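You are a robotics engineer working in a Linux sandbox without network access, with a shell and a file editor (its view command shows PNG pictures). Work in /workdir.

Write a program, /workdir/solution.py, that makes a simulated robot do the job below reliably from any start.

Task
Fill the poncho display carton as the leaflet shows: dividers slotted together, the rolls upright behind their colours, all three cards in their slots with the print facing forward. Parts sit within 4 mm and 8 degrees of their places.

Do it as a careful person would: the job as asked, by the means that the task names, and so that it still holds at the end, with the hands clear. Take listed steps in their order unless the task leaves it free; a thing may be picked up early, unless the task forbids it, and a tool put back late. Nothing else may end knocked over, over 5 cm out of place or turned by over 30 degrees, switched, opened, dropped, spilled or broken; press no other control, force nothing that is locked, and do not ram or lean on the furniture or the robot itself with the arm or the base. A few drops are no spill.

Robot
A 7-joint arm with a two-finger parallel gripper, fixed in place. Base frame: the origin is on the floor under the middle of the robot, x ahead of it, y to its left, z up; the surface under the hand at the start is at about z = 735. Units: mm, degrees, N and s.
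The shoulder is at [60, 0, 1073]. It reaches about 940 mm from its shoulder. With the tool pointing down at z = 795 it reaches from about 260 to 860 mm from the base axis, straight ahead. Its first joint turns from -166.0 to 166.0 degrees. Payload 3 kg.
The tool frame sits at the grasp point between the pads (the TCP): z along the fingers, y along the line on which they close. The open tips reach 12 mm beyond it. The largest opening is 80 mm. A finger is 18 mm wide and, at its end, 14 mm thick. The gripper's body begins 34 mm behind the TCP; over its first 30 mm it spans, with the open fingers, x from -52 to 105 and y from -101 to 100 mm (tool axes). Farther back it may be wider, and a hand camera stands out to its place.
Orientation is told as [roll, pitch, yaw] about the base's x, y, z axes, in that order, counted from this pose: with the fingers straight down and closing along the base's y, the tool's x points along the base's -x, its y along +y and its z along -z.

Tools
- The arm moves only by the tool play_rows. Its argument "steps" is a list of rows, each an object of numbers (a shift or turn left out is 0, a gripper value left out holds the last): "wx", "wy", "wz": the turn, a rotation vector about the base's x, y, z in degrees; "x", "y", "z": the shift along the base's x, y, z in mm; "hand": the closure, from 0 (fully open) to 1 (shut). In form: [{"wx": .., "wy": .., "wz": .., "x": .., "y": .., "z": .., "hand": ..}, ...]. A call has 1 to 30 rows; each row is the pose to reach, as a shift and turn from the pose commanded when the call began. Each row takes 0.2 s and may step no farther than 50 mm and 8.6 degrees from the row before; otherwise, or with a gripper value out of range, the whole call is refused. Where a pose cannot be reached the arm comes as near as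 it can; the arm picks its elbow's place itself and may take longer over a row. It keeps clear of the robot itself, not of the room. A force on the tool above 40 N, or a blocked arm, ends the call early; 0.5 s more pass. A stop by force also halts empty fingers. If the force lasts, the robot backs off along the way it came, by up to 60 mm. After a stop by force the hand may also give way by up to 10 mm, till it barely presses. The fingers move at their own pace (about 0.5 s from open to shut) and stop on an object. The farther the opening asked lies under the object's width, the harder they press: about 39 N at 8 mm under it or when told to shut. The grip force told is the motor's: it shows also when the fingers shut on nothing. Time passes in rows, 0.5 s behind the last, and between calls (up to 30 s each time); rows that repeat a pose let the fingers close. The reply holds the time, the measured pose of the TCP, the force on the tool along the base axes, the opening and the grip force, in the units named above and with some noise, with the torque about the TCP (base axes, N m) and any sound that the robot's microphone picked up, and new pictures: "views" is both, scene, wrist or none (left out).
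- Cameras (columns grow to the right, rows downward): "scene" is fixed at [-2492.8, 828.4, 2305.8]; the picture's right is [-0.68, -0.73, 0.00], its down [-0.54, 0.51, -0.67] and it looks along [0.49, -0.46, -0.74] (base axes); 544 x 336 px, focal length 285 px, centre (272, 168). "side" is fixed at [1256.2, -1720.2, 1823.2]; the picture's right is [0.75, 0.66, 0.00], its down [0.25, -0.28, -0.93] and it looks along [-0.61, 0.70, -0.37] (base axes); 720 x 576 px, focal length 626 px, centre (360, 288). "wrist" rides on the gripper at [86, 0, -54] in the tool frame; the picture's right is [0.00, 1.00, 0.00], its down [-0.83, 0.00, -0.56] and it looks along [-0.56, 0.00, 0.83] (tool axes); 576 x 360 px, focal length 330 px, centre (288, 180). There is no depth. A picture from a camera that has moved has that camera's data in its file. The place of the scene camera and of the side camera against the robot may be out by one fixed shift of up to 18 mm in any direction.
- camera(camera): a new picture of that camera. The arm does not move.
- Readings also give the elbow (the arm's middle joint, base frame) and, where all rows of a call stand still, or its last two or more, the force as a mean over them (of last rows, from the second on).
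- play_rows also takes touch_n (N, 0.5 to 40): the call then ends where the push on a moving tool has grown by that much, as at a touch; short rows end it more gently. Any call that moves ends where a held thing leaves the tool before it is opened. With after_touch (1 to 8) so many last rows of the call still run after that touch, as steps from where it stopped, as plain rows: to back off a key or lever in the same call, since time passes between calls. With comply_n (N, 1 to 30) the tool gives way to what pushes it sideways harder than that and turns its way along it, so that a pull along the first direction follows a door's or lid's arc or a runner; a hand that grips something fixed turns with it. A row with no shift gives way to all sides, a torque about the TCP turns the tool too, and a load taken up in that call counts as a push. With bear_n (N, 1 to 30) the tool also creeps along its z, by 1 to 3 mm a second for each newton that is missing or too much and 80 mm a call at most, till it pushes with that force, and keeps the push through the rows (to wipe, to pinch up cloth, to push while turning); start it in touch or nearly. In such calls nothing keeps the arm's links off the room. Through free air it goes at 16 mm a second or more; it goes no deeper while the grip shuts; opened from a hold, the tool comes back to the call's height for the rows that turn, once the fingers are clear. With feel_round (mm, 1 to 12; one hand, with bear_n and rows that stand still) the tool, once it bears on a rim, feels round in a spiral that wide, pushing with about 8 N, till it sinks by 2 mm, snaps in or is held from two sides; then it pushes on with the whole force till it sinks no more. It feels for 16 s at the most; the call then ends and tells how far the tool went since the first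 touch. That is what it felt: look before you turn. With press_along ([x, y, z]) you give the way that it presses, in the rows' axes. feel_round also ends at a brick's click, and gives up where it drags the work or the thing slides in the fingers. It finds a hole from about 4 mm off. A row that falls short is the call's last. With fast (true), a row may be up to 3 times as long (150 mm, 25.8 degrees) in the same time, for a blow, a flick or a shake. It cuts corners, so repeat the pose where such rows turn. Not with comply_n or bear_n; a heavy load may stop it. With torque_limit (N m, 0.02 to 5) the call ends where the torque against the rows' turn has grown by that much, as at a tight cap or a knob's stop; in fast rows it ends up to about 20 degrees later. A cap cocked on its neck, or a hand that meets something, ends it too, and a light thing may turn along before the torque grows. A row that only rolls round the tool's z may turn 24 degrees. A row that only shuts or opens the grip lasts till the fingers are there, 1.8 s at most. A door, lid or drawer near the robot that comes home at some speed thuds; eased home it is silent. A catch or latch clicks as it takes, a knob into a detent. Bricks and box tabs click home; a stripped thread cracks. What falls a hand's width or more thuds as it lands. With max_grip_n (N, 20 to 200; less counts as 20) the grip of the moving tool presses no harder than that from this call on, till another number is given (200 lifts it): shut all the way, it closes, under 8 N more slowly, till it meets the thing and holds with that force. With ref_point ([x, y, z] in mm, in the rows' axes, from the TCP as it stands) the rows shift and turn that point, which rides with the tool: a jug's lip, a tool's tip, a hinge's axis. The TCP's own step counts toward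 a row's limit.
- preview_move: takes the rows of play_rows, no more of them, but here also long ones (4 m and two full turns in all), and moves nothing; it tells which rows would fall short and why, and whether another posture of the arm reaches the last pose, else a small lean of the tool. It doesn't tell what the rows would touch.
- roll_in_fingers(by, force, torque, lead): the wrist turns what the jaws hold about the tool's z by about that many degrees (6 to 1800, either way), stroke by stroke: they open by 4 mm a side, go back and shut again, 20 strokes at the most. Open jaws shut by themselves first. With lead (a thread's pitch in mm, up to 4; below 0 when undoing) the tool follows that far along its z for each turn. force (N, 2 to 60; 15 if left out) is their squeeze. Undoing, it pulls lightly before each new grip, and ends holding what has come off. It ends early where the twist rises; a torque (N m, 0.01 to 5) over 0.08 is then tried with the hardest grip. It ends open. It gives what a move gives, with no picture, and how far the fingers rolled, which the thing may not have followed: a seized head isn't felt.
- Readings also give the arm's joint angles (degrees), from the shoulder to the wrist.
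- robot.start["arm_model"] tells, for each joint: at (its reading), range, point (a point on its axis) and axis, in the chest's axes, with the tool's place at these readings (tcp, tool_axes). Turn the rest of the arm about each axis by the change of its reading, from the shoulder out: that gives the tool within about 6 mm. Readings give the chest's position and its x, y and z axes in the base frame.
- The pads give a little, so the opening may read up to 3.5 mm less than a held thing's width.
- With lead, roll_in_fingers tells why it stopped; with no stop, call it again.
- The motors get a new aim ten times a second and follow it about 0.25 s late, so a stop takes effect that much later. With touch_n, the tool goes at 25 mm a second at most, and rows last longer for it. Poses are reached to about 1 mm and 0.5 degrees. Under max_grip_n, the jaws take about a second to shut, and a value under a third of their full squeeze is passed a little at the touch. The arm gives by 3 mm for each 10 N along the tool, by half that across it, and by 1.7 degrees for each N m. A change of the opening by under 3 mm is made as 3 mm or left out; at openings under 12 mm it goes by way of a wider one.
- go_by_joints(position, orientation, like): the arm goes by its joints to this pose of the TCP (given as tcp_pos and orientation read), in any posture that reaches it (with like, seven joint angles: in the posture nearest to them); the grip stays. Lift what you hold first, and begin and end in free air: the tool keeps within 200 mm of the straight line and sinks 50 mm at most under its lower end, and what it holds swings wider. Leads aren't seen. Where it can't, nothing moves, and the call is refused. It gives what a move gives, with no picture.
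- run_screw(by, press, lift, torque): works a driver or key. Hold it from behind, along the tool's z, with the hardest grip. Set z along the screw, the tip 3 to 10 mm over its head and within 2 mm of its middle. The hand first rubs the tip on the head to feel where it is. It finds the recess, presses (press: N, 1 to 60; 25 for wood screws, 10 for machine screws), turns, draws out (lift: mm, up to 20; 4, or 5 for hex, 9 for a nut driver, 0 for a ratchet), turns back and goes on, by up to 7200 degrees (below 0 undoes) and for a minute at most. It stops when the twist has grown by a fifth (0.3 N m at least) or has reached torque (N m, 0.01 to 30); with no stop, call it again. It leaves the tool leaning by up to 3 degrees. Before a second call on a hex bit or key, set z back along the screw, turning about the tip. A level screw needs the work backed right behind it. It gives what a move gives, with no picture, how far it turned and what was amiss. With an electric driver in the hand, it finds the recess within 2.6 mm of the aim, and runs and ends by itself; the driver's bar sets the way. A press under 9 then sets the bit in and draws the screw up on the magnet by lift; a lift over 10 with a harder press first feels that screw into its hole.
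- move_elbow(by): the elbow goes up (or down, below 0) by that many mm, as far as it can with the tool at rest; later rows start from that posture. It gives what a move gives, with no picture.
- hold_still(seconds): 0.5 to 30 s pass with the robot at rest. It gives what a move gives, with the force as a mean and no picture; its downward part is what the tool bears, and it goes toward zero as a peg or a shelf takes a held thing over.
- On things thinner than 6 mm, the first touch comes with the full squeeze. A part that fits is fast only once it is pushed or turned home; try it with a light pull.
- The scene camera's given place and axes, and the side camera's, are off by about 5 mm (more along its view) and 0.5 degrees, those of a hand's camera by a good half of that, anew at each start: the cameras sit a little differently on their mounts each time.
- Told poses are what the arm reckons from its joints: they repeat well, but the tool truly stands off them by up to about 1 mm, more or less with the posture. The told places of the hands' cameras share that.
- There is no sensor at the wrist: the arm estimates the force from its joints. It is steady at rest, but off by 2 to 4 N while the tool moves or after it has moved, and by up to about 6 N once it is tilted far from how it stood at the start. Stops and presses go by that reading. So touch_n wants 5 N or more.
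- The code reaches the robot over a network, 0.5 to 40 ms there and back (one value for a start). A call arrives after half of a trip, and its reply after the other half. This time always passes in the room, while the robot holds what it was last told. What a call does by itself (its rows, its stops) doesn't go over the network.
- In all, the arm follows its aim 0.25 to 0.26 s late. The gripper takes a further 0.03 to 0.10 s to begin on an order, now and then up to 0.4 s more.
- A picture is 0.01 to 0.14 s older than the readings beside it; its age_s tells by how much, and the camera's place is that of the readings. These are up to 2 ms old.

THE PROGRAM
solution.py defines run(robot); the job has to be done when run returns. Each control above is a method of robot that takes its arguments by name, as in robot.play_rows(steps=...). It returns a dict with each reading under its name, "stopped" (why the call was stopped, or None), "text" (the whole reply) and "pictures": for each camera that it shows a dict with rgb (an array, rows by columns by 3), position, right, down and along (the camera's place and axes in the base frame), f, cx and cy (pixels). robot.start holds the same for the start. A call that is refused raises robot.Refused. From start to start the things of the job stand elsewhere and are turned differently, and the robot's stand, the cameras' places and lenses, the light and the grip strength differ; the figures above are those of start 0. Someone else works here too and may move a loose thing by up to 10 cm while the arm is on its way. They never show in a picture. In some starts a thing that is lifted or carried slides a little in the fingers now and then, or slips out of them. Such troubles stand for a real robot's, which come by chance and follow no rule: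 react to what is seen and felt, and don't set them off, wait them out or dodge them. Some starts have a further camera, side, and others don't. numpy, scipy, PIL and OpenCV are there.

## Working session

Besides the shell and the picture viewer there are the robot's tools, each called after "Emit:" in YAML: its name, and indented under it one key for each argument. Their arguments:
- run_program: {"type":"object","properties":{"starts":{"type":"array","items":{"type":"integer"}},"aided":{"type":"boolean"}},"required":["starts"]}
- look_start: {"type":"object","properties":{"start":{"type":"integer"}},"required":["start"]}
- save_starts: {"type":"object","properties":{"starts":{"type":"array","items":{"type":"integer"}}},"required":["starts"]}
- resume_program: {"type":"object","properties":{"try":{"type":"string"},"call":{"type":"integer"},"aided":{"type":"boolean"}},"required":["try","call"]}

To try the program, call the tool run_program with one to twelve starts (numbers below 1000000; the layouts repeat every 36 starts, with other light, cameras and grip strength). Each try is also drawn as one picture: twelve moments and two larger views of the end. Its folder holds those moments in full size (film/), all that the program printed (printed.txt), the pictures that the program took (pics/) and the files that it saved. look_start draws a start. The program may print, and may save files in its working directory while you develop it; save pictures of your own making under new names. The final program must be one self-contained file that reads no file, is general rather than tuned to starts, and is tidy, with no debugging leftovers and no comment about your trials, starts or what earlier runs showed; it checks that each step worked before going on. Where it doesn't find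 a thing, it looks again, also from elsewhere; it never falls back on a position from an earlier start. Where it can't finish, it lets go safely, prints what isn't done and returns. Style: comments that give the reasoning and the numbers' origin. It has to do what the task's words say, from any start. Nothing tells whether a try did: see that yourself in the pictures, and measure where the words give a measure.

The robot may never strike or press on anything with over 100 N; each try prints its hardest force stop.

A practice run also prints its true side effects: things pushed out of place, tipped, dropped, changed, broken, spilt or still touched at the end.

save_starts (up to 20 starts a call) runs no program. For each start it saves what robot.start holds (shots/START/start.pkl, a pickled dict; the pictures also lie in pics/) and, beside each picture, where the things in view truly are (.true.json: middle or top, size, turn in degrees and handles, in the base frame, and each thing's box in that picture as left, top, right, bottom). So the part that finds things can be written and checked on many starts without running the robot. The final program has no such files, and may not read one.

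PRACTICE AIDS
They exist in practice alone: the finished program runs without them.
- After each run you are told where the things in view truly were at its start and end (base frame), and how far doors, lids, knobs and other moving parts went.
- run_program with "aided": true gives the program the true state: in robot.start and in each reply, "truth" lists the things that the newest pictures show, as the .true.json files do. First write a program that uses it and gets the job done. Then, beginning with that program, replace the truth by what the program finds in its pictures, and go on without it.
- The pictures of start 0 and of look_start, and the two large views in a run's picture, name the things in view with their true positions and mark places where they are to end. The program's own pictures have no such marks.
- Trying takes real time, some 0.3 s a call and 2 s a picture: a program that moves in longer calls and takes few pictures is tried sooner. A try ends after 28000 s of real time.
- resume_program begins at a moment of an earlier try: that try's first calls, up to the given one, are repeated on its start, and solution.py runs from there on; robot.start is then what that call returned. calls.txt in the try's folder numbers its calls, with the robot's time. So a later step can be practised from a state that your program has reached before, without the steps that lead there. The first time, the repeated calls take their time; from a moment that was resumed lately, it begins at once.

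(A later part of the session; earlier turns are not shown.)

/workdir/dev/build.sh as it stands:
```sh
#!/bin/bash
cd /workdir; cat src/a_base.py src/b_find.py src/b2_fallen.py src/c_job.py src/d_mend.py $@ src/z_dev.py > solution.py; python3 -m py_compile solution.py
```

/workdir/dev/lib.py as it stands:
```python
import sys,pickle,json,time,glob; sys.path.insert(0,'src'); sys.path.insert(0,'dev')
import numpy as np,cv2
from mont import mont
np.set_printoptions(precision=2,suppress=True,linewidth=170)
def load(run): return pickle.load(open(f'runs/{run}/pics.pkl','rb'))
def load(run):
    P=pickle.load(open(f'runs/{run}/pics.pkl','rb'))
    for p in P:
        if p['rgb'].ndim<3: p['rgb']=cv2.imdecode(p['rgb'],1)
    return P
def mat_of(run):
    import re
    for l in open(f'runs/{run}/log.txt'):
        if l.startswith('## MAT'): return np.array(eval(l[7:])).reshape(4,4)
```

```bash
cd /workdir && cat dev/x_rec.py dev/x_drop.py dev/x_a.py dev/x_b.py dev/rec.py dev/sum.py; ls runs | tail -5
```

```text
_take_sheet, _take_roll, _recover = Job.take_sheet, Job.take_roll, Job.recover
DROPS = {}


def take_sheet(self, sheet, foot):
    grip, side = _take_sheet(self, sheet, foot)
    if sheet.name in DROPS:
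        log('DROPPING', sheet.name)
        drop(self, DROPS.pop(sheet.name), wrap(side + heading(sheet.seat), 45))
        raise Lost('forced drop')
    return grip, side


def take_roll(self, colour):
    lean = _take_roll(self, colour)
    t = DROPS[colour].pop() if DROPS.get(colour) else None
    if t:
        log('DROPPING', colour)
        drop(self, t, 45)
        raise Lost('forced drop')
    return lean


def recover(self, trouble):
    if 'forced' in str(trouble): self.mishaps = 8
    _recover(self, trouble)


Job.take_sheet, Job.take_roll, Job.recover = take_sheet, take_roll, recover


def begin(self):
    self.calibrate(); self.learn_tints(self.find_mat(self.carton)); self.survey_rolls()
    log('MAT', list(map(float, self.mat.ravel())))
    return np.random.default_rng(int(self.arm.robot.start['pictures']['wrist']['rgb'].sum()))


def drop(self, t, target_yaw):
    """Emulate a slip t seconds after the lift, on the real path."""
    arm = self.arm
    start = arm.aim
    high = self.at_travel_height(start)
    goal = looking_at(apply(self.carton, (0, 0, RIM)), heading(self.carton) + target_yaw, 300)
    if t < 2.3:
        a, b, f = start, raised(start, np.interp(t, (0.7, 1.3, 1.8), (-26, -24, 0))), 1.0
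    elif t < 3.7:
        a, b, f = start, high, min(1.0, (t - 2.3) / 1.0)
    else:
        self.move(high); a, b, f = high, goal, (t - 3.7) / 1.8
    shift, turn = difference(a, b)
    n = int(max(np.linalg.norm(shift) / 40, np.linalg.norm(turn) / 7)) + 1
    rows = []
    for i in range(1, int(f * n) + 3):
        T = between(a, b, min(1, i / n))
        rows.append(dict(zip(('x', 'y', 'z', 'wx', 'wy', 'wz'), np.concatenate(difference(arm.aim, T)).tolist())))
        if i > f * n + 1: rows[-1]['hand'] = 1 - (arm.held_width + 10) / 80
    arm.held_width = None
    arm.note(arm.robot.play_rows(steps=rows)); arm.aim = T
    log('DROP', t, apply(inverse(self.mat), between(a, b, f)[:3, 3]))
    return between(a, b, f)[:3, 3]


def do(self):
    rng = begin(self)
    for k in rng.choice(5, 3, replace=False): DROPS[DIVIDERS[k].name] = rng.uniform(2.6, 4.7)
    self.fit_sheets(DIVIDERS)
Job.do = do


def do(self):
    rng = begin(self)
    for colour in rng.choice(list(HUES), 2, replace=False): DROPS[str(colour)] = [rng.uniform(2.3, 5.2)] + [None] * rng.integers(3)
    for card in CARDS[1:]: DROPS[card.name] = rng.uniform(2.3, 4.7)
    self.fit_sheets(DIVIDERS)
    try: self.fit_rolls()
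    except Trouble as t: log('ROLLS FAILED', t); self.mishaps = 0
    for card in CARDS:
        try: self.fit_sheets([card])
        except Trouble as t: log('CARD FAILED', t); self.mishaps = 0; self.empty_hand()
    filled = self.rolls_in_carton()
    log('FINAL', len(filled))
    self.look_at(self.carton, (0, 0, RIM), 0, 330)
Job.do = do
import sys,glob,re
# recovery story of runs
for d in [x for a in sys.argv[1:] for x in sorted(glob.glob(f'/workdir/runs/{a}*'),key=lambda x:int(x.split('start')[1]))]:
    try: L=open(d+'/log.txt').read().split('\n')
    except Exception: print(d,'no log'); continue
    out=[]; pic=''; call=''
    for l in L:
        if re.match(r'\d+ t=',l):
            call=l.split()[0]
            if 'PIC' in l: pic=l.split()[-1]
            if 'STOP' in l and 'touch' not in l.split('STOP')[1]: out.append(f"<{call} {l.split()[2].split('/')[-2:]} {l.split('STOP: ')[1][:50]}>")
            elif '|' in l and 'drop' not in l: out.append(f"<{call} {l.split('|',1)[1][:30]}>")
        elif l.startswith('## '):
            w=l[3:].split(); n=[float(x) for x in re.findall(r'-?\d+\.?\d*',l)]
            f=lambda a:','.join(f'{x:.0f}' for x in a); g=lambda a:','.join(f'{x:.1f}'.replace('0.','.').replace('-.0','0').replace('.0','0' if abs(x)<.5 else '') for x in a)
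            if w[0]=='DROPPING': out.append(f'\n  DROP {w[1][0]}{w[2][0] if len(w)>2 else ""}@{call}')
            elif w[0]=='FOUND': out.append(f'F{pic}({f(n[:3])}|{g(n[3:6])}|{g(n[6:9])}){n[9]:.2f}')
            elif w[0]=='PUSH': out.append(f'P@{call}({f(n[11:13])})')
            elif w[0]=='PUSHED':
                if max(map(abs,n[:2]))>2: out.append(f'short({f(n)})')
            elif w[0]=='RESCUE': out.append(f'R@{call}(w{n[1]:.0f} o{n[2]:.0f} g{f(n[4:6])} b{n[6]:.0f} z{g(n[-3:])})')
            elif w[0] in('ENTRY','REACHED'):
                if max(map(abs,n))>1.5: out.append(f'{w[0]}({f(n)})')
            elif w[0]=='STAND': out.append(f'S{n[0]:.0f}:{n[1]:.0f}')
            elif w[0]=='levelled': out.append(f'L{n[0]:.0f}')
            elif w[0]=='seated': out.append(f'={w[1][0]}{w[1].split("_")[1][0]}{n[2]:.0f}')
            elif w[0]=='RAISE': out.append(f'RAISE@{call}({f(n[:2])})')
            elif w[0]=='placed': out.append('.' if abs(n[0])<3 else f'.{n[0]:.0f}')
            elif w[0]=='TROUBLE':
                if 'forced' not in l and 'not in its stand' not in l: out.append(f'T@{call}[{l[11:70]}]')
            elif w[0] in('SCOOP','ROLL','MISSED','NOT','FINAL','REFUSED','CARTON','set','UNDONE'): out.append(l[3:40])
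        elif l and not l.startswith(' ') and 'Traceback' not in l: out.append('!!'+l[-90:])
    print(d.split('/')[-1],call,' '.join(out))
import sys,re,glob
# short summary of runs
for d in [x for a in sys.argv[1:] for x in sorted(glob.glob(f'/workdir/runs/{a}*'),key=lambda x:int(x.split('start')[1]))]:
    try: L=open(d+'/log.txt').read().split('\n')
    except Exception: print(d,'no log'); continue
    out=[]; last=''; lastw=None
    for l in L:
        if l.startswith('## '):
            w=l[3:].split()
            num=[float(x) for x in re.findall(r'-?\d+\.?\d*',l)]
            if w[0]=='cal':
                if num[0]<8 or num[1]>0.3: out.append(f'cal{w[1]}/{w[2]}')
            elif w[0]=='track':
                if num[0]<8 or max(map(abs,num[1:3]))>3: out.append(f'track({num[0]:.0f},{num[1]},{num[2]})')
            elif w[0]=='seated':
                nm=w[1][:3] if 'card' in w[1] else w[1][0]+w[1].split('_')[1][0]
                if 'card' in w[1] or abs(num[2])>1.5: out.append(f"{nm}:{num[2]:.0f}"+(f'@{num[0]}' if num[0] else '')+(f'({num[3]:.1f},{num[4]:.1f})' if 'False' in l else ''))
            elif w[0]=='placed':
                if abs(num[0])>2: out.append(f'{w[1]}:{num[0]:.0f}')
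            elif w[0]=='pressed': out.append(f'p{num[0]:.1f}')
            elif w[0]=='grip':
                if num[0] or num[3]: out.append(f'g{num[0]:.0f}/{num[1]:.0f}/{num[3]:.0f}/{num[4]:.0f}')
            elif w[0]=='roll':
                if num[0]: out.append(f'lean{num[0]:.0f}')
            elif w[0]=='sheet':
                if num[-1]<0.33 or abs(num[1])>1.5: out.append(f'sheet({w[1]},{num[0]},{num[1]},{num[-1]})')
            elif w[0]=='rolls':
                if num[0]+num[1]!=12: out.append(l[3:])
            elif w[0]=='rack':
                if num[-1]<0.33: out.append(l[3:])
            elif w[0]=='cells':
                if num[0]!=12: out.append(l[3:])
            elif w[0]=='spot': pass
            elif w[0]=='MISSED': out.append(f'X[{last}]')
            elif w[0]=='levelled': out.append(f'L{num[0]:.1f}')
            else: out.append(f'[{last}] '+l[3:90])
        elif re.match(r'\d+ t=',l):
            last=l.split()[0]
            g=float(re.search(r' g=(\S+)',l)[1]); wd=float(re.search(r' w=(\S+)',l)[1])
            if g<8 and (1<wd<5 or 40<wd<47) and 'set_jaws' not in l and 'take_sheet/go' not in l and lastg>8: out.append(f"[{last} soft z={re.search(r'p=.(.*?)]',l)[1].split()[2]}]")
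            lastg=g
            if 'STOP' in l and 'touch' not in l.split('STOP')[1]: out.append(f"[{last} {l.split()[2].split('/',1)[-1]} {re.search(r'p=.*?]',l)[0]} w={wd} {l.split('STOP: ')[1][:45]}]")
            elif '|' in l: out.append(f"[{last} {l.split('|',1)[1][:80]}]")
        elif l and not l.startswith(' '): out.append(l[:150])
    print(d.split('/')[-1],last,' '.join(out))
032_start149
032_start150
032_start151
032_start152
032_start153
```

```bash
cd /workdir && cp -r src /tmp/src_v13 && dev/build.sh
```

```text
(no output)
```

Emit:
run_program:
  starts: [154,155,156,157,158,159]
  aided: true

```text
start 154: the program ran to its end; ended at 838 s after 453 calls; force stops 0; side effects: none; picture: runs/033_start154/film.png
truly, at the start (base frame, mm): long divider middle [202.0, 590.0, 774.0], turned -45.0 degrees; long divider middle [232.0, 621.0, 774.0], turned -45.0 degrees; short divider middle [262.0, 651.0, 774.0], turned -45.0 degrees; short divider middle [293.0, 682.0, 774.0], turned -45.0 degrees; short divider middle [323.0, 712.0, 774.0], turned -45.0 degrees; yellow poncho roll middle [655.0, 154.0, 796.0], turned -36.0 degrees; yellow poncho roll middle [713.0, 328.0, 796.0], turned -51.0 degrees; yellow poncho roll middle [539.0, 270.0, 796.0], turned -70.0 degrees; red poncho roll middle [713.0, 212.0, 796.0], turned -35.0 degrees; red poncho roll middle [771.0, 386.0, 796.0], turned -50.0 degrees; red poncho roll middle [597.0, 328.0, 796.0], turned -69.0 degrees; blue poncho roll middle [760.0, 278.0, 796.0], turned -64.0 degrees; blue poncho roll middle [597.0, 212.0, 796.0], turned -53.0 degrees; blue poncho roll middle [655.0, 386.0, 796.0], turned -68.0 degrees; green poncho roll middle [829.0, 328.0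, 796.0], turned -33.0 degrees; green poncho roll middle [655.0, 270.0, 796.0], turned -52.0 degrees
truly, at the end (base frame, mm): long divider middle [525.0, 522.0, 778.0], turned -45.0 degrees; long divider middle [487.0, 485.0, 778.0], turned -45.0 degrees; short divider middle [469.0, 540.0, 778.0], turned -136.0 degrees; short divider middle [506.0, 503.0, 778.0], turned -135.0 degrees; short divider middle [543.0, 466.0, 778.0], turned -135.0 degrees; yellow poncho roll middle [450.0, 560.0, 800.0], turned -36.0 degrees; yellow poncho roll middle [413.0, 522.0, 800.0], turned -52.0 degrees; yellow poncho roll middle [488.0, 597.0, 800.0], turned -71.0 degrees; red poncho roll middle [487.0, 522.0, 800.0], turned -35.0 degrees; red poncho roll middle [449.0, 485.0, 800.0], turned -51.0 degrees; red poncho roll middle [525.0, 560.0, 800.0], turned -69.0 degrees; blue poncho roll middle [486.0, 447.0, 800.0], turned -65.0 degrees; blue poncho roll middle [562.0, 521.0, 800.0], turned -53.0 degrees; blue poncho roll middle [524.0, 484.0, 800.0], turned -68.0 degrees; green poncho roll middle [526.0, 411.0, 800.0], turned -35.0 degrees; green poncho roll middle [600.0, 484.0, 800.0], turned -53.0 degrees
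The carton is filled.

start 155: the program ran to its end; ended at 787 s after 427 calls; force stops 0; side effects: none; picture: runs/033_start155/film.png
truly, at the start (base frame, mm): long divider middle [166.0, 555.0, 774.0], turned -45.0 degrees; long divider middle [197.0, 585.0, 774.0], turned -45.0 degrees; short divider middle [227.0, 616.0, 774.0], turned -45.0 degrees; short divider middle [257.0, 646.0, 774.0], turned -45.0 degrees; short divider middle [288.0, 677.0, 774.0], turned -45.0 degrees; yellow poncho roll middle [619.0, 119.0, 796.0], turned -36.0 degrees; yellow poncho roll middle [677.0, 293.0, 796.0], turned -51.0 degrees; yellow poncho roll middle [503.0, 235.0, 796.0], turned -70.0 degrees; red poncho roll middle [677.0, 177.0, 796.0], turned -35.0 degrees; red poncho roll middle [735.0, 351.0, 796.0], turned -50.0 degrees; red poncho roll middle [561.0, 293.0, 796.0], turned -69.0 degrees; blue poncho roll middle [735.0, 235.0, 796.0], turned -34.0 degrees; blue poncho roll middle [561.0, 177.0, 796.0], turned -53.0 degrees; blue poncho roll middle [619.0, 351.0, 796.0], turned -68.0 degrees; green poncho roll middle [776.0, 292.0, 796.0], turned 28.0 degrees; green poncho roll middle [619.0, 235.0, 796.0], turned -52.0 degrees
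truly, at the end (base frame, mm): long divider middle [491.0, 486.0, 778.0], turned -45.0 degrees; long divider middle [453.0, 449.0, 778.0], turned -45.0 degrees; short divider middle [435.0, 505.0, 778.0], turned -135.0 degrees; short divider middle [472.0, 467.0, 778.0], turned -135.0 degrees; short divider middle [509.0, 430.0, 778.0], turned -135.0 degrees; yellow poncho roll middle [416.0, 525.0, 800.0], turned -36.0 degrees; yellow poncho roll middle [379.0, 489.0, 800.0], turned -51.0 degrees; yellow poncho roll middle [454.0, 561.0, 800.0], turned -70.0 degrees; red poncho roll middle [453.0, 486.0, 800.0], turned -35.0 degrees; red poncho roll middle [415.0, 449.0, 800.0], turned -50.0 degrees; red poncho roll middle [491.0, 524.0, 800.0], turned -69.0 degrees; blue poncho roll middle [453.0, 412.0, 800.0], turned -34.0 degrees; blue poncho roll middle [528.0, 486.0, 800.0], turned -54.0 degrees; blue poncho roll middle [490.0, 448.0, 800.0], turned -69.0 degrees; green poncho roll middle [492.0, 375.0, 800.0], turned 26.0 degrees; green poncho roll middle [566.0, 448.0, 800.0], turned -53.0 degrees
The carton is filled.

start 156: the program ran to its end; ended at 755 s after 413 calls; force stops 0; side effects: none; picture: runs/033_start156/film.png
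truly, at the start (base frame, mm): long divider middle [-11.0, 590.0, 774.0], turned -45.0 degrees; long divider middle [20.0, 621.0, 774.0], turned -45.0 degrees; short divider middle [50.0, 651.0, 774.0], turned -45.0 degrees; short divider middle [81.0, 682.0, 774.0], turned -45.0 degrees; short divider middle [111.0, 712.0, 774.0], turned -45.0 degrees; yellow poncho roll middle [443.0, 154.0, 796.0], turned -36.0 degrees; yellow poncho roll middle [501.0, 328.0, 796.0], turned -51.0 degrees; yellow poncho roll middle [323.0, 291.0, 796.0], turned -38.0 degrees; red poncho roll middle [506.0, 204.0, 796.0], turned -152.0 degrees; red poncho roll middle [559.0, 386.0, 796.0], turned -50.0 degrees; red poncho roll middle [397.0, 329.0, 796.0], turned 32.0 degrees; blue poncho roll middle [559.0, 270.0, 796.0], turned -34.0 degrees; blue poncho roll middle [397.0, 209.0, 796.0], turned 143.0 degrees; blue poncho roll middle [443.0, 386.0, 796.0], turned -68.0 degrees; green poncho roll middle [617.0, 328.0, 796.0], turned -33.0 degrees; green poncho roll middle [443.0, 270.0, 796.0], turned -52.0 degrees
truly, at the end (base frame, mm): long divider middle [312.0, 523.0, 778.0], turned -45.0 degrees; long divider middle [275.0, 486.0, 778.0], turned -45.0 degrees; short divider middle [256.0, 543.0, 778.0], turned -135.0 degrees; short divider middle [293.0, 505.0, 778.0], turned -135.0 degrees; short divider middle [330.0, 468.0, 778.0], turned -135.0 degrees; yellow poncho roll middle [236.0, 561.0, 800.0], turned -36.0 degrees; yellow poncho roll middle [200.0, 524.0, 800.0], turned -51.0 degrees; yellow poncho roll middle [274.0, 598.0, 800.0], turned -38.0 degrees; red poncho roll middle [274.0, 524.0, 800.0], turned -152.0 degrees; red poncho roll middle [238.0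, 486.0, 800.0], turned -50.0 degrees; red poncho roll middle [311.0, 561.0, 800.0], turned 32.0 degrees; blue poncho roll middle [275.0, 448.0, 800.0], turned -34.0 degrees; blue poncho roll middle [349.0, 523.0, 800.0], turned 143.0 degrees; blue poncho roll middle [312.0, 486.0, 800.0], turned -68.0 degrees; green poncho roll middle [314.0, 412.0, 800.0], turned -36.0 degrees; green poncho roll middle [387.0, 486.0, 800.0], turned -52.0 degrees
The carton is filled.

start 157: the program ran to its end; ended at 1150 s after 604 calls; force stops 0; side effects: none; picture: runs/033_start157/film.png
truly, at the start (base frame, mm): long divider middle [95.0, 626.0, 774.0], turned -45.0 degrees; long divider middle [126.0, 656.0, 774.0], turned -45.0 degrees; short divider middle [156.0, 687.0, 774.0], turned -45.0 degrees; short divider middle [187.0, 717.0, 774.0], turned -45.0 degrees; short divider middle [217.0, 747.0, 774.0], turned -45.0 degrees; yellow poncho roll middle [549.0, 189.0, 796.0], turned -36.0 degrees; yellow poncho roll middle [607.0, 363.0, 796.0], turned -51.0 degrees; yellow poncho roll middle [433.0, 305.0, 796.0], turned -70.0 degrees; red poncho roll middle [607.0, 247.0, 796.0], turned -35.0 degrees; red poncho roll middle [665.0, 421.0, 796.0], turned -50.0 degrees; red poncho roll middle [491.0, 363.0, 796.0], turned -69.0 degrees; blue poncho roll middle [665.0, 305.0, 796.0], turned -34.0 degrees; blue poncho roll middle [491.0, 247.0, 796.0], turned -53.0 degrees; blue poncho roll middle [549.0, 421.0, 796.0], turned -68.0 degrees; green poncho roll middle [723.0, 363.0, 796.0], turned -33.0 degrees; green poncho roll middle [549.0, 305.0, 796.0], turned -52.0 degrees
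truly, at the end (base frame, mm): long divider middle [416.0, 556.0, 778.0], turned -45.0 degrees; long divider middle [379.0, 518.0, 778.0], turned -45.0 degrees; short divider middle [360.0, 574.0, 778.0], turned -136.0 degrees; short divider middle [398.0, 537.0, 778.0], turned -135.0 degrees; short divider middle [434.0, 499.0, 778.0], turned -135.0 degrees; yellow poncho roll middle [341.0, 592.0, 800.0], turned -34.0 degrees; yellow poncho roll middle [304.0, 556.0, 800.0], turned -51.0 degrees; yellow poncho roll middle [379.0, 629.0, 800.0], turned -70.0 degrees; red poncho roll middle [379.0, 556.0, 800.0], turned -35.0 degrees; red poncho roll middle [341.0, 517.0, 800.0], turned -50.0 degrees; red poncho roll middle [417.0, 592.0, 800.0], turned -69.0 degrees; blue poncho roll middle [379.0, 480.0, 800.0], turned -34.0 degrees; blue poncho roll middle [453.0, 555.0, 800.0], turned -53.0 degrees; blue poncho roll middle [416.0, 516.0, 800.0], turned -68.0 degrees; green poncho roll middle [416.0, 442.0, 800.0], turned -34.0 degrees; green poncho roll middle [491.0, 517.0, 800.0], turned -55.0 degrees
The carton is filled.

start 158: the program ran to its end; ended at 1213 s after 563 calls; force stops 0; side effects: none; picture: runs/033_start158/film.png
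truly, at the start (base frame, mm): long divider middle [166.0, 484.0, 774.0], turned -45.0 degrees; long divider middle [197.0, 515.0, 774.0], turned -45.0 degrees; short divider middle [227.0, 545.0, 774.0], turned -45.0 degrees; short divider middle [257.0, 576.0, 774.0], turned -45.0 degrees; short divider middle [288.0, 606.0, 774.0], turned -45.0 degrees; yellow poncho roll middle [619.0, 48.0, 796.0], turned -36.0 degrees; yellow poncho roll middle [677.0, 222.0, 796.0], turned -51.0 degrees; yellow poncho roll middle [503.0, 164.0, 796.0], turned -70.0 degrees; red poncho roll middle [677.0, 106.0, 796.0], turned -35.0 degrees; red poncho roll middle [735.0, 280.0, 796.0], turned -50.0 degrees; red poncho roll middle [561.0, 222.0, 796.0], turned -69.0 degrees; blue poncho roll middle [735.0, 164.0, 796.0], turned -34.0 degrees; blue poncho roll middle [579.0, 110.0, 796.0], turned -58.0 degrees; blue poncho roll middle [619.0, 280.0, 796.0], turned -68.0 degrees; green poncho roll middle [793.0, 222.0, 796.0], turned -33.0 degrees; green poncho roll middle [619.0, 164.0, 796.0], turned -52.0 degrees
truly, at the end (base frame, mm): long divider middle [488.0, 417.0, 778.0], turned -45.0 degrees; long divider middle [450.0, 379.0, 778.0], turned -45.0 degrees; short divider middle [432.0, 435.0, 778.0], turned -135.0 degrees; short divider middle [468.0, 398.0, 778.0], turned -135.0 degrees; short divider middle [506.0, 360.0, 778.0], turned -135.0 degrees; yellow poncho roll middle [413.0, 454.0, 800.0], turned -36.0 degrees; yellow poncho roll middle [375.0, 416.0, 800.0], turned -56.0 degrees; yellow poncho roll middle [450.0, 491.0, 800.0], turned -70.0 degrees; red poncho roll middle [450.0, 417.0, 800.0], turned -35.0 degrees; red poncho roll middle [413.0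, 379.0, 800.0], turned -50.0 degrees; red poncho roll middle [488.0, 454.0, 800.0], turned -69.0 degrees; blue poncho roll middle [450.0, 341.0, 800.0], turned -34.0 degrees; blue poncho roll middle [525.0, 417.0, 800.0], turned -57.0 degrees; blue poncho roll middle [488.0, 379.0, 800.0], turned -68.0 degrees; green poncho roll middle [524.0, 342.0, 800.0], turned -34.0 degrees; green poncho roll middle [562.0, 379.0, 800.0], turned -52.0 degrees
Stopped: a roll has fallen where it cannot be found or taken.
Not done: front green roll, header card, ONE SIZE card, NEW card.

start 159: the program ran to its end; ended at 3498 s after 1437 calls; force stops 0; side effects: none; picture: runs/033_start159/film.png
truly, at the start (base frame, mm): long divider middle [60.0, 520.0, 774.0], turned -45.0 degrees; long divider middle [91.0, 550.0, 774.0], turned -45.0 degrees; short divider middle [121.0, 581.0, 774.0], turned -45.0 degrees; short divider middle [151.0, 611.0, 774.0], turned -45.0 degrees; short divider middle [182.0, 641.0, 774.0], turned -45.0 degrees; yellow poncho roll middle [513.0, 83.0, 796.0], turned -36.0 degrees; yellow poncho roll middle [571.0, 257.0, 796.0], turned -51.0 degrees; yellow poncho roll middle [397.0, 199.0, 796.0], turned -70.0 degrees; red poncho roll middle [578.0, 129.0, 796.0], turned 70.0 degrees; red poncho roll middle [629.0, 315.0, 796.0], turned -50.0 degrees; red poncho roll middle [455.0, 257.0, 796.0], turned -69.0 degrees; blue poncho roll middle [629.0, 199.0, 796.0], turned -34.0 degrees; blue poncho roll middle [455.0, 141.0, 796.0], turned -53.0 degrees; blue poncho roll middle [513.0, 315.0, 796.0], turned -68.0 degrees; green poncho roll middle [687.0, 257.0, 796.0], turned -33.0 degrees; green poncho roll middle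 [513.0, 199.0, 796.0], turned -52.0 degrees
truly, at the end (base frame, mm): long divider middle [384.0, 453.0, 778.0], turned -45.0 degrees; long divider middle [346.0, 415.0, 778.0], turned -45.0 degrees; short divider middle [327.0, 470.0, 778.0], turned -135.0 degrees; short divider middle [365.0, 434.0, 778.0], turned -135.0 degrees; short divider middle [402.0, 396.0, 778.0], turned 45.0 degrees; yellow poncho roll middle [308.0, 489.0, 800.0], turned -36.0 degrees; yellow poncho roll middle [271.0, 452.0, 800.0], turned -51.0 degrees; yellow poncho roll middle [345.0, 528.0, 800.0], turned -70.0 degrees; red poncho roll middle [346.0, 453.0, 800.0], turned 69.0 degrees; red poncho roll middle [309.0, 414.0, 800.0], turned -50.0 degrees; red poncho roll middle [384.0, 490.0, 800.0], turned -69.0 degrees; blue poncho roll middle [347.0, 377.0, 800.0], turned -34.0 degrees; blue poncho roll middle [421.0, 453.0, 800.0], turned -53.0 degrees; blue poncho roll middle [384.0, 415.0, 800.0], turned -68.0 degrees; green poncho roll middle [384.0, 339.0, 800.0], turned -33.0 degrees; green poncho roll middle [459.0, 415.0, 800.0], turned -52.0 degrees
Stopped: the header card is not in its stand.
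Not done: header card, ONE SIZE card, NEW card.
```

```bash
cd /workdir; python3 dev/rec.py 033 | sed 's/|[-.,0-9]*)/)/g' | cut -c1-2500; grep -h "^## sheet.*card" runs/033_start15[4-7]/log.txt | cut -c1-80
```

```text
033_start154 453 =bl-0 =fl-0 =ls-0 =ms-0 =rs-1 . . . . . set down -0.37 . . . . . . set down -0.84 . =hc0 =OS15 =Nc24
033_start155 427 =bl0 =fl-0 =ls-0 =ms0 =rs-0 . . . . . . . . . . . . =hc36 MISSED L-0 L-0 =hc1 =OS14 =Nc15
033_start156 413 =bl0 =fl-0 =ls-0 =ms-0 =rs-0 . . . . . . . . . . . . =hc1 =OS14 =Nc14
033_start157 603 REFUSED =bl-0 =fl0 =ls0 =ms-0 =rs-0 . <162 ['fit_roll', 'take_roll'] stopped in row 3: the held thing left the tool; th> T@162[it slipped out of the fingers] . . . . . . . . <311 ['fit_roll', 'take_roll'] stopped in row 3: the held thing left the tool; th> T@311[it slipped out of the fingers] . . . =hc32 MISSED L-0 L-0 =hc32 MISSED L-0 L-0 =hc32 MISSED L-0 L-0 =hc1 =OS33 MISSED L-0 L-0 =OS15 =Nc37 MISSED L14 L14 =Nc32 MISSED L-0 L-0 =Nc32 MISSED L-0 L-0 =Nc24 MISSED L0 L-0 =Nc32 MISSED L0 L0 =Nc32 MISSED L-1 L-1 =Nc32 MISSED L0 L-0 =Nc14
033_start158 563 =bl-0 =fl-0 =ls0 =ms4 =rs-0 . . <180 ['go', 'swing'] the held thing left the tool; the commanded pose i> T@180[it slipped out of the fingers] . . . . . . . . <329 ['look_at', 'go'] stopped in row 3: the held thing left the tool; th> T@329[it slipped out of the fingers] <350 ['look_at', 'go'] stopped in row 4: the held thing left the tool; th> T@350[it slipped out of the fingers] F68(166,-249,18|-.7,.7,.1)0.18 F73(166,-249,18|-.7,.7,.1)0.27 . F91(166,-249,19|-.7,.7,.1)0.18 F96(165,-248,19|-.7,.8,.1)0.27 RAISE@455(55,85) RAISE@455(70,78) RAISE@455(90,48) RAISE@455(45,78) RAISE@455(45,78) RAISE@455(45,78) RAISE@455(45,78) RAISE@455(45,78) RAISE@455(45,78) P@455(-23,-20) short(4,1,10)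 F112(167,-249,18|-.7,.7,.1)0.18 F117(167,-249,18|-.7,.7,.1)0.27 RAISE@508(55,85) RAISE@508(70,78) RAISE@508(90,48) RAISE@508(45,85) RAISE@508(45,85) RAISE@508(45,85) RAISE@508(45,85) RAISE@508(45,85) RAISE@508(45,85) P@508(-22,-20) F133(173,-248,14|-.7,.7,0)0.17 F138(172,-248,14|-.7,.7,0)0.26 T@561[a roll has fallen where it cannot be found or taken]
033_start159 1437 =bl-0 =fl-0 =ls-0 =ms9 <129 ['go', 'swing'] the held thing left the tool; the commanded pose i> T@129[it slipped out of the fingers] F29(-27,230,12|.3,.9,0)0.71 F34(-28,230,12|-.3,-.9,0)0.74 P@163(-58,-0) F41(-51,235,11|-.7,-.7,0)0.64 P@188(-48,-28) F48(-81,221,11|-.8,-.6,0)0.69 P@213(-48,-28) F55(-124,210,12|-.9,-.3,0)0.68 P@238(-29,-8) F62(-147,205,10|1,.3,.1)0.57 R@263(w55 o36 g54,51 b82 z.2,-.3,-.9) SCOOP MISSED F69(-144,195,9|.9,.4,.1)0.58 P@293(-17,-4) F76(-152,192,8|.9,.3,.1)0.60 P@318(-6,-21) F83(-154,184,6|1,.2,.2)0.62 R@343(w55 o36 g79,48 b47 z.7,-.2,-.7) L2 L2 S2:9 T@379[the arm was short of its aim] F90(-115,261,28|0,-1,0)0.68 F95(-114,261,27|0,1,0)0.65 =rs-0 . . . . . . . . . . . . =hc37 MISSED L-0 L-0 =hc37 MISSED L0 L0 =hc28 MISSED L-0 L-0 =hc37 MISSED L-0 L0 =hc31 MISSED L0 L-0 <706 ['go', 'swing'] the held thing left the tool; the commanded pose i> T@706[it slipped out of the fingers] F137(-95,-63,59|0,1,0)0.49 F142(-94,-62,60|0,1,0)0.63 R@739(w0 o16 g-55,110 b100 z-.3,0,-1) L1 L1 S6:13 L1 L1 S0:5 F149(-112,272,60|0,1,0)0.64 R@853(w0 o16 g-43,12 b100 z0,-.5,-.9) L-0 L-1 S6:36 L-1 L-1 S3:37 L-1 L-1 S8:36 F156(-72,270,80|0,-.2,1)0.29 F161(-1,275,39|.9,0,.3)0.56 F166(0,275,41|.9,0,.4)0.57 R@1043(w45 o54 g-39,110 b100 z.1,-.7,-.7) L0 L-0 S0:2 F173(-111,275,60|0,1,0)0.70 F182(-111,274,59|0,-1,0)0.58 F187(-110,273,61|0,1,0)0.67 F196(-111,273,61|0,1,0)0.58 F201(-110,273,61|0,-1,0)0.67 F210(-110,274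,60|0,-1,0)0.57 F215(-110,273,61|0,1,0)0.67 F224(-111,273,62|0,-1,0)0.59 F229(-110,273,61|0,1,0)0.68 F238(-111,274,60|0,-1,0)0.56 F243(-110,273,61|0,1,0)0.66 F252(-111,274,61|0,-1,0)0.58 F257(-110,273,60|0,1,0)0.68 F266(-110,275,62|0,-1,0)0.57 F271(-111,275,61|0,1,0)0.68 F280(-110,274,59|0,1,0)0.54 F285(-111,273,61|0,-1,0)0.68 F294(-111,274,61|0,1,0)0.57 F299(-110,274,61|0,-1,0)0.67 F308(-111,274,60|0,-1,0)0.58 F313(-110,273,61|0,1,0)0.68 F322(-111,273,62|0,-1,0)0.58 F327(-111,273,61|0,-1,0)0.67
## sheet header_card [ 0.16 -0.06  0.  ] 0.50
## sheet ONE_SIZE_card [-2.78 -0.23  0.  ] 0.47
## sheet NEW_card [-3.02 -0.19  0.  ] 0.56
## sheet header_card [-4.26  3.59  0.  ] 0.43
## sheet ONE_SIZE_card [-0.03 -0.72  0.  ] 0.60
## sheet NEW_card [ 0.41 -0.86  0.  ] 0.58
## sheet header_card [-2.76  0.47  0.  ] 0.48
## sheet ONE_SIZE_card [-1.97  0.2   0.  ] 0.60
## sheet NEW_card [-1.2   0.51  0.  ] 0.58
## sheet header_card [ 0.51 -1.27  0.  ] 0.45
## sheet ONE_SIZE_card [ 0.32 -0.57  0.  ] 0.60
## sheet NEW_card [-0.18 -0.34  0.  ] 0.60
## sheet header_card [-6.18 -1.27  0.  ] 0.52
## sheet ONE_SIZE_card [-2.13 -1.02  0.  ] 0.60
## sheet NEW_card [-1.24 -1.14  0.  ] 0.57
## sheet header_card [ 1.02 -0.34  0.  ] 0.47
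## sheet ONE_SIZE_card [ 0.54 -0.56  0.  ] 0.60
## sheet NEW_card [ 0.44 -0.69  0.  ] 0.54
## sheet header_card [-2.26  0.93  0.  ] 0.43
## sheet ONE_SIZE_card [-2.36  0.95  0.  ] 0.48
## sheet NEW_card [-2.19  0.68  0.  ] 0.51
## sheet header_card [1.02 0.7  0.  ] 0.36
## sheet ONE_SIZE_card [-0.15 -0.28  0.  ] 0.60
## sheet NEW_card [-3.44 -0.63  0.  ] 0.48
```

View /workdir/runs/033_start158/film.png

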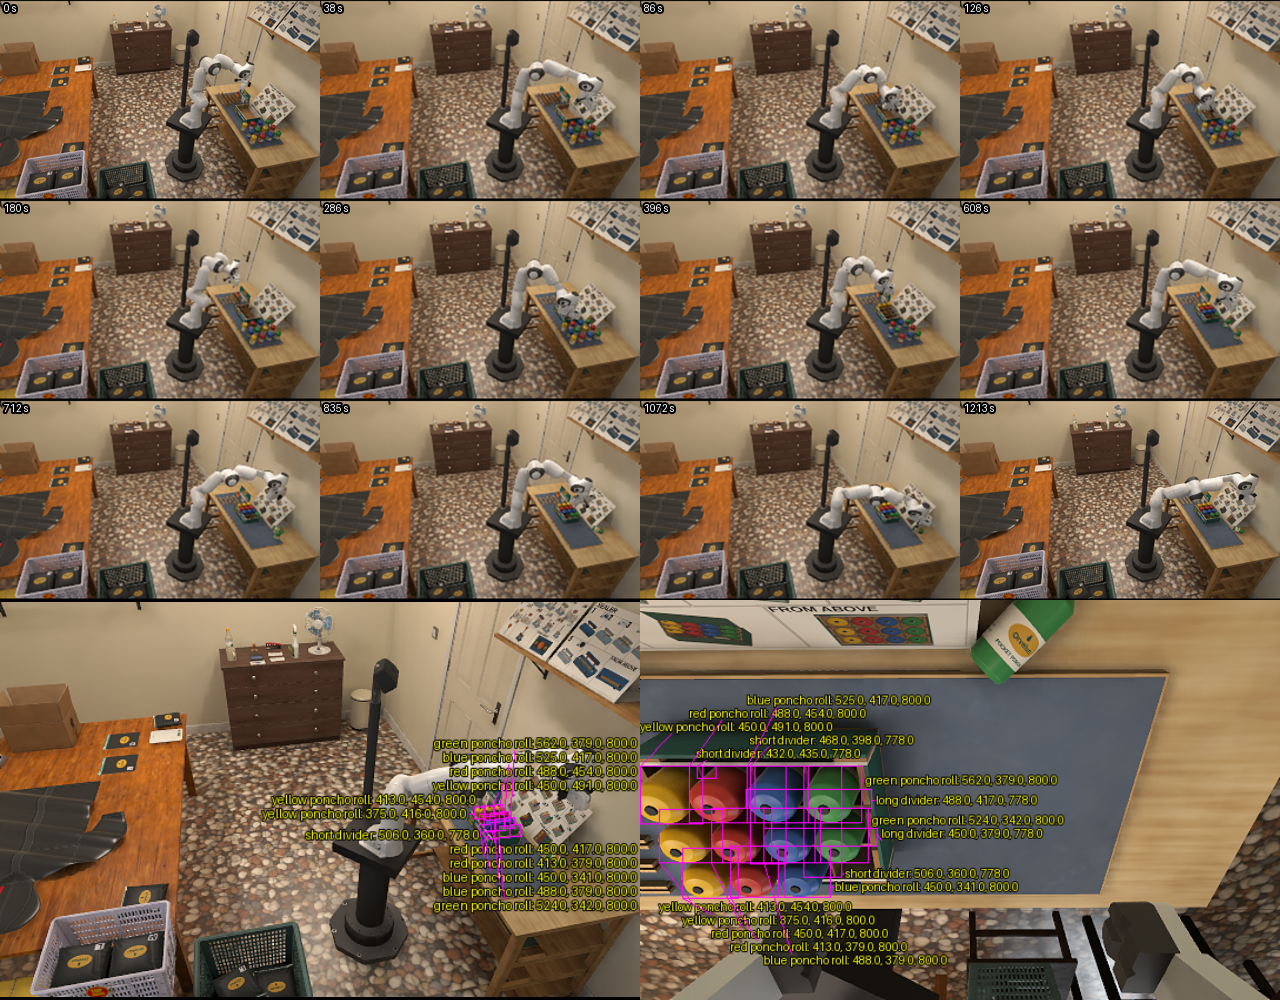

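View /workdir/runs/033_start159/film.png

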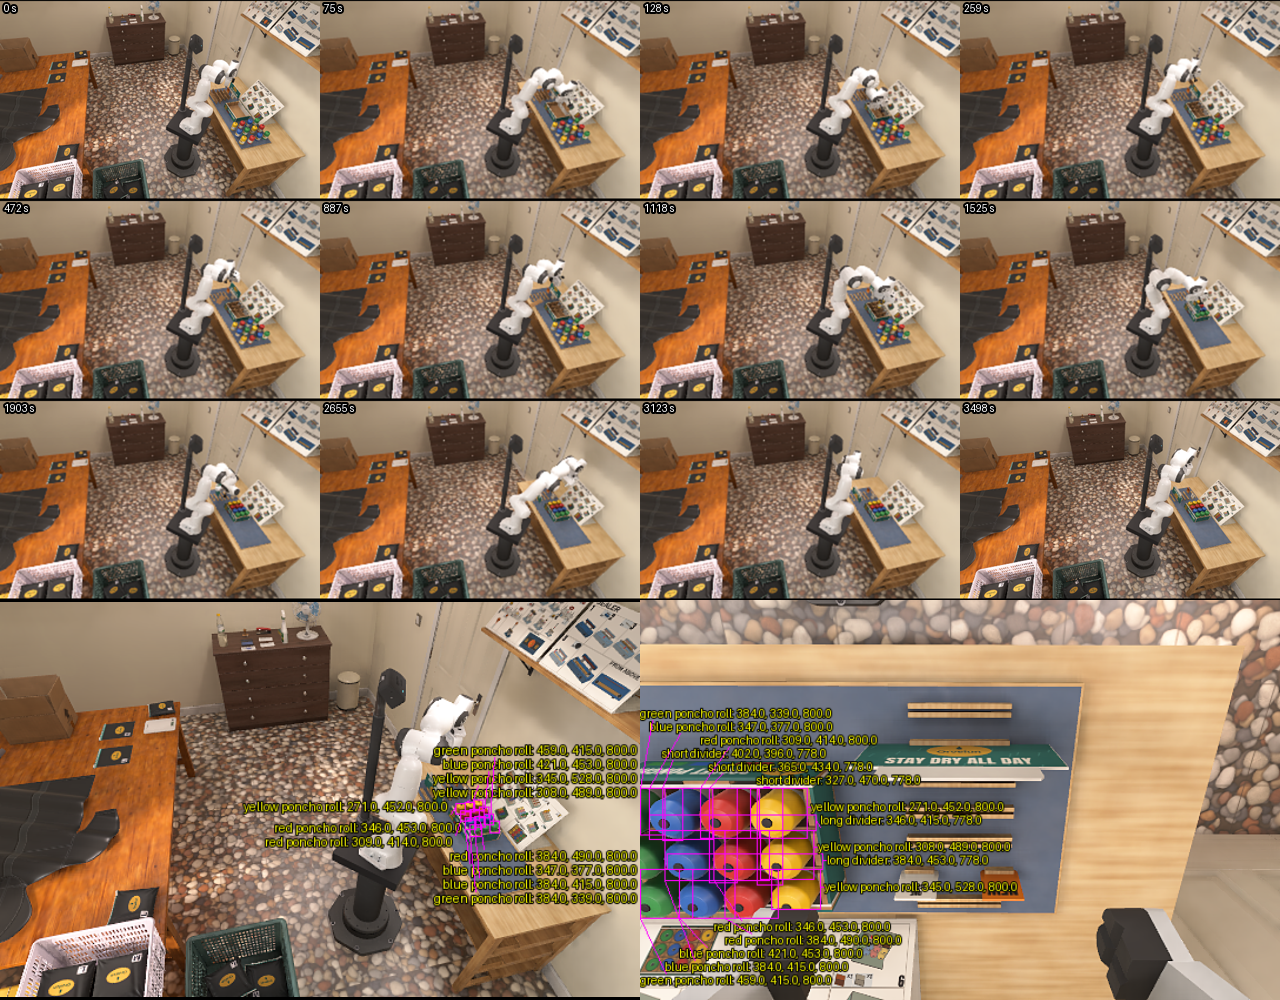

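```bash
cd /workdir && for s in 155 157 159; do echo == $s; awk '/grip header/{f=1} f' runs/033_start$s/log.txt | grep "^## \(track\|seated\|grip\|sheet\|pressed\)" | head -40 | cut -c4-120; done
```

```text
== 155
grip header card 0 90 -2.50 0 24
track 10 [-0.1  -0.17] -0.02
seated header_card 0 -6 False 36.50 [-0.05  1.86 36.84]
track 10 [-0.05  0.3 ] -0.05
seated header_card 0 -6 True 0.80 [ 0.66 -0.65  0.8 ]
sheet ONE_SIZE_card [-1.97  0.2   0.  ] 0.60
grip ONE SIZE card 0 90 0.00 0 8
track 12 [0.06 0.18] 0.06
seated ONE_SIZE_card 0 14 True 14.40 [ 0.42 -0.98 14.4 ]
pressed 0.80
sheet NEW_card [-1.2   0.51  0.  ] 0.58
grip NEW card 0 90 0.00 0 8
track 12 [ 0.13 -0.1 ] -0.03
seated NEW_card 0 15 True 14.90 [-0.26 -0.48 14.9 ]
pressed 1.00
sheet header_card [ 0.51 -1.27  0.  ] 0.45
sheet ONE_SIZE_card [ 0.32 -0.57  0.  ] 0.60
sheet NEW_card [-0.18 -0.34  0.  ] 0.60
== 157
grip header card 9 90 -2.50 54 24
track 11 [ 0.3  -0.46] -0.07
seated header_card 0 -6 False 32.10 [ 0.36  0.77 37.54]
track 11 [-0.07  0.  ] 0.02
seated header_card 0 -6 False 32.10 [ 0.52  1.88 36.99]
track 11 [-0.04  0.17] -0.06
seated header_card -0.60 -6 False 32.30 [-0.08  0.8  36.87]
track 11 [ 0.11 -0.29] 0.11
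seated header_card 0.60 -6 True 0.80 [0.9  0.59 0.89]
sheet ONE_SIZE_card [-2.36  0.95  0.  ] 0.48
grip ONE SIZE card 0 90 0.00 0 8
track 12 [0.11 0.25] -0.06
seated ONE_SIZE_card 0 15 False 33.10 [ 0.24  0.85 33.54]
track 12 [0.01 0.39] 0.06
seated ONE_SIZE_card 0 15 True 15.20 [ 0.15 -1.14 15.2 ]
pressed -0.39
sheet NEW_card [-2.19  0.68  0.  ] 0.51
grip NEW card 15 90 -2.50 12 8
track 12 [-0.02  0.07] 0.03
seated NEW_card 0 24 False 37.44 [ 0.36  0.38 39.29]
track 12 [-0.13 -0.3 ] 0.01
seated NEW_card 0 12 False 31.90 [ 0.45  1.07 33.84]
track 12 [-0.17 -0.01] -0.12
seated NEW_card -0.60 12 False 32.10 [-0.31 -1.09 34.  ]
track 12 [ 0.24 -0.17] 0.09
seated NEW_card 0.60 12 False 23.50 [ 1.16  1.69 25.48]
track 12 [0.03 0.16] -0.05
seated NEW_card 0 13 False 31.90 [ 0.25 -1.55 33.8 ]
track 12 [-0.16 -0.26] 0.02
seated NEW_card -1.20 12 False 31.80 [-0.63  0.56 33.74]
track 12 [0.38 0.01] 0.02
seated NEW_card 1.20 13 False 31.80 [ 2.05  0.69 33.77]
track 12 [-0.01  0.36] -0.03
seated NEW_card 0 13 True 13.60 [ 0.72  1.59 13.62]
pressed -0.29
sheet header_card [1.02 0.7  0.  ] 0.36
sheet ONE_SIZE_card [-0.15 -0.28  0.  ] 0.60
sheet NEW_card [-3.44 -0.63  0.  ] 0.48
== 159
grip header card 0 90 0.00 0 24
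track 10 [ 0.28 -0.38] -0.08
seated header_card 0 -6 False 37.40 [ 0.1   2.41 37.72]
track 10 [-0.05 -0.17] 0.00
seated header_card 0 -6 False 36.70 [ 0.36  2.14 37.04]
track 10 [0.2  0.35] 0.07
seated header_card -0.60 -6 False 27.80 [ 0.3  -1.03 28.12]
track 10 [-0.05 -0.33] -0.04
seated header_card 0.60 -6 False 36.90 [ 1.36  4.03 37.23]
track 9 [-0.2  -0.14] 0.03
seated header_card 0 -6 False 31.00 [ 0.19 -2.17 31.36]
sheet header_card [ -0.4  -22.81   0.  ] 0.07
sheet header_card [ -9.74 -22.66   0.  ] 0.10
track 12 [-0.22  0.46] -0.16
track 16 [ 0.3  -0.17] 0.14
track 16 [0.16 0.17] -0.02
track 16 [-0.23 -0.01] -0.06
sheet header_card [  1.61 -20.44   0.  ] 0.17
sheet header_card [  2.13 -20.62   0.  ] 0.14
track 16 [ 0.04 -0.24] 0.07
sheet header_card [  2.24 -19.97   0.  ] 0.16
sheet header_card [  2.45 -20.04   0.  ] 0.16
track 17 [-0.04  0.19] -0.15
sheet header_card [  2.49 -19.81   0.  ] 0.18
sheet header_card [  2.34 -19.94   0.  ] 0.15
track 16 [-0.05 -0.24] 0.10
sheet header_card [  2.38 -20.79   0.  ] 0.17
sheet header_card [  2.72 -21.05   0.  ] 0.15
track 17 [ 0.14 -0.13] -0.10
sheet header_card [  2.21 -20.1    0.  ] 0.18
sheet header_card [  2.4  -20.04   0.  ] 0.15
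track 16 [0.25 0.29] 0.02
sheet header_card [  2.33 -20.25   0.  ] 0.18
sheet header_card [  2.08 -19.98   0.  ] 0.15
track 17 [-0.41  0.09] -0.03
sheet header_card [  2.07 -19.74   0.  ] 0.16
sheet header_card [  1.94 -19.74   0.  ] 0.15
track 16 [ 0.29 -0.28] 0.03
sheet header_card [  2.25 -20.49   0.  ] 0.16
sheet header_card [  1.77 -19.94   0.  ] 0.15
```

```bash
cd /workdir && grep -h "^## seated.*card" runs/032*/log.txt runs/014*/log.txt | cut -c4-100 | awk '{print $2,$3,$5,$6}' | sort | uniq -c | sort -k2,2 | awk '{k=$2" "$3" "$4; n[k]+=$1} END{for(k in n) print k, n[k]}' | sort; diff <(sed -n '/def enter_slot/,/def press_home/p' /tmp/src_v10/c_job.py) <(sed -n '/def enter_slot/,/def press_home/p' src/c_job.py)
```

```text
NEW_card -0.60 True 3
NEW_card 0 False 2
NEW_card 0.00 False 5
NEW_card 0.00 True 7
ONE_SIZE_card -0.60 True 1
ONE_SIZE_card 0 True 1
ONE_SIZE_card 0.00 False 4
ONE_SIZE_card 0.00 True 8
header_card -0.60 False 1
header_card 0 True 8
header_card 0.00 False 2
header_card 0.00 True 8
header_card 0.60 True 1
2c2,6
<         """One attempt to lower the sheet into its slot; gives how far the hand stopped over its seat."""
---
>         """One attempt to lower the sheet into its slot; gives how far the hand stopped over its seat, or None.
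> 
>         The slot is hardly longer than the sheet. So the sheet goes in tipped, one corner first and a little
>         inward; it is then moved against that end of the slot and levelled, which brings the other corner in.
>         """
10a15
>         # A tilted hand may come near the rim or the rolls before the sheet is home; it stops short of them.
15,16c20
<         self.move(at(35, inward, tip))
<         arm.look()  # dev
---
>         self.move(at(35, inward, tip), rest=2)
23,24c27
<         arm.look()  # dev
<         if entered and short < max(lowest + 3, 12):
---
>         if entered and short < max(lowest + 3, 12):     # it may have slid down in the fingers by that much
30a34,38
>         """Lower the held sheet into its slot; gives how far the hand stopped over its seat.
> 
>         After a miss the sheet is squared up in the fingers, the carton is measured again, and from the third
>         attempt on the aim is varied in steps of the slot's play.
>         """
```

```bash
cd /workdir && grep -n "^## \(WAYS\|FOUND\|RESCUE\|STAND\)" runs/033_start159/log.txt | sed -n '20,48p' | cut -c1-170; cat dev/m.py; python3 dev/m.py 3 0.75 033_start159:169,170,171,172,173,174
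```

```text
463:## STAND 2.03 8.95
488:## FOUND [-114.88  260.95   27.68] [ 0.01 -1.   -0.  ] [-1.   -0.01 -0.02] 0.68
499:## FOUND [-114.43  261.05   27.3 ] [-0.01  1.    0.01] [1.   0.01 0.03] 0.65
500:## WAYS [0.42 0.42 0.08 0.08]
897:## FOUND [-94.59 -63.35  58.85] [-0.  1. -0.] [ 0.96  0.   -0.26] 0.49
908:## FOUND [-93.81 -61.99  60.24] [-0.01  1.    0.01] [ 0.97  0.01 -0.26] 0.63
909:## WAYS [0.78 0.63 0.76 0.65]
910:## RESCUE -131.31 0 16 [  0.   -54.92 110.  ] 100.00 [ 0.  0. -1.] [0. 0. 1.] [-0.26  0.01 -0.96]
973:## STAND 6.16 12.75
1012:## STAND 0.14 4.95
1034:## FOUND [-111.58  272.3    59.67] [-0.    1.   -0.01] [1. 0. 0.] 0.64
1035:## WAYS [0.31 0.19 0.35 0.26]
1036:## RESCUE -74.98 0 16 [  0.  -43.2  12. ] 100.00 [0.   0.5  0.87] [0. 1. 0.] [ 0.   -0.51 -0.86]
1099:## STAND 6.32 35.95
1148:## STAND 2.86 36.55
1197:## STAND 8.44 36.05
1219:## FOUND [-72.24 270.21  80.1 ] [-0.03 -0.16  0.99] [-0.89  0.45  0.05] 0.29
1230:## FOUND [ -0.61 274.97  39.11] [ 0.94 -0.01  0.35] [ 0.35  0.02 -0.94] 0.56
1241:## FOUND [  0.47 274.94  40.78] [0.93 0.   0.36] [ 0.36  0.01 -0.93] 0.57
1242:## WAYS [3.8  2.62 5.23 3.32]
1243:## RESCUE -75.85 45 54 [  0.   -39.23 110.  ] 100.00 [ 0.    0.26 -0.97] [0. 0. 1.] [ 0.09 -0.67 -0.73]
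1286:## STAND 0.25 2.25
1308:## FOUND [-110.58  274.66   60.4 ] [-0.01  1.    0.01] [-1.   -0.01  0.02] 0.70
1309:## WAYS [0.3  0.36 0.35 0.53]
1335:## FOUND [-111.12  273.89   59.43] [ 0.01 -1.    0.  ] [ 1.    0.01 -0.02] 0.58
1346:## FOUND [-110.27  273.45   60.91] [-0.    1.    0.01] [-1.   -0.    0.02] 0.67
1347:## WAYS [0.49 0.52 0.57 0.68]
1373:## FOUND [-110.75  273.02   61.48] [-0.    1.    0.01] [-1.   -0.    0.02] 0.58
1384:## FOUND [-110.43  273.21   60.86] [-0. -1.  0.] [ 1.   -0.   -0.02] 0.67
import sys; sys.path.insert(0,'dev')
from lib import *
# usage: m.py cols scale run:i,j,a-b [run:...]
ims=[];lab=[]
for a in sys.argv[3:]:
    run,idx=a.split(':'); P=load(run); I=[]
    for x in idx.split(','):
        I+=list(range(int(x.split('-')[0]),int(x.split('-')[1])+1)) if '-' in x[1:] else [int(x)]
    for i in I:
        if i<len(P): ims.append(P[i]['rgb']); lab.append(f"{run.split('start')[1]}/{i} {P[i]['name']}")
mont(ims,int(sys.argv[1]),'/tmp/m.png',float(sys.argv[2]),labels=lab)
```

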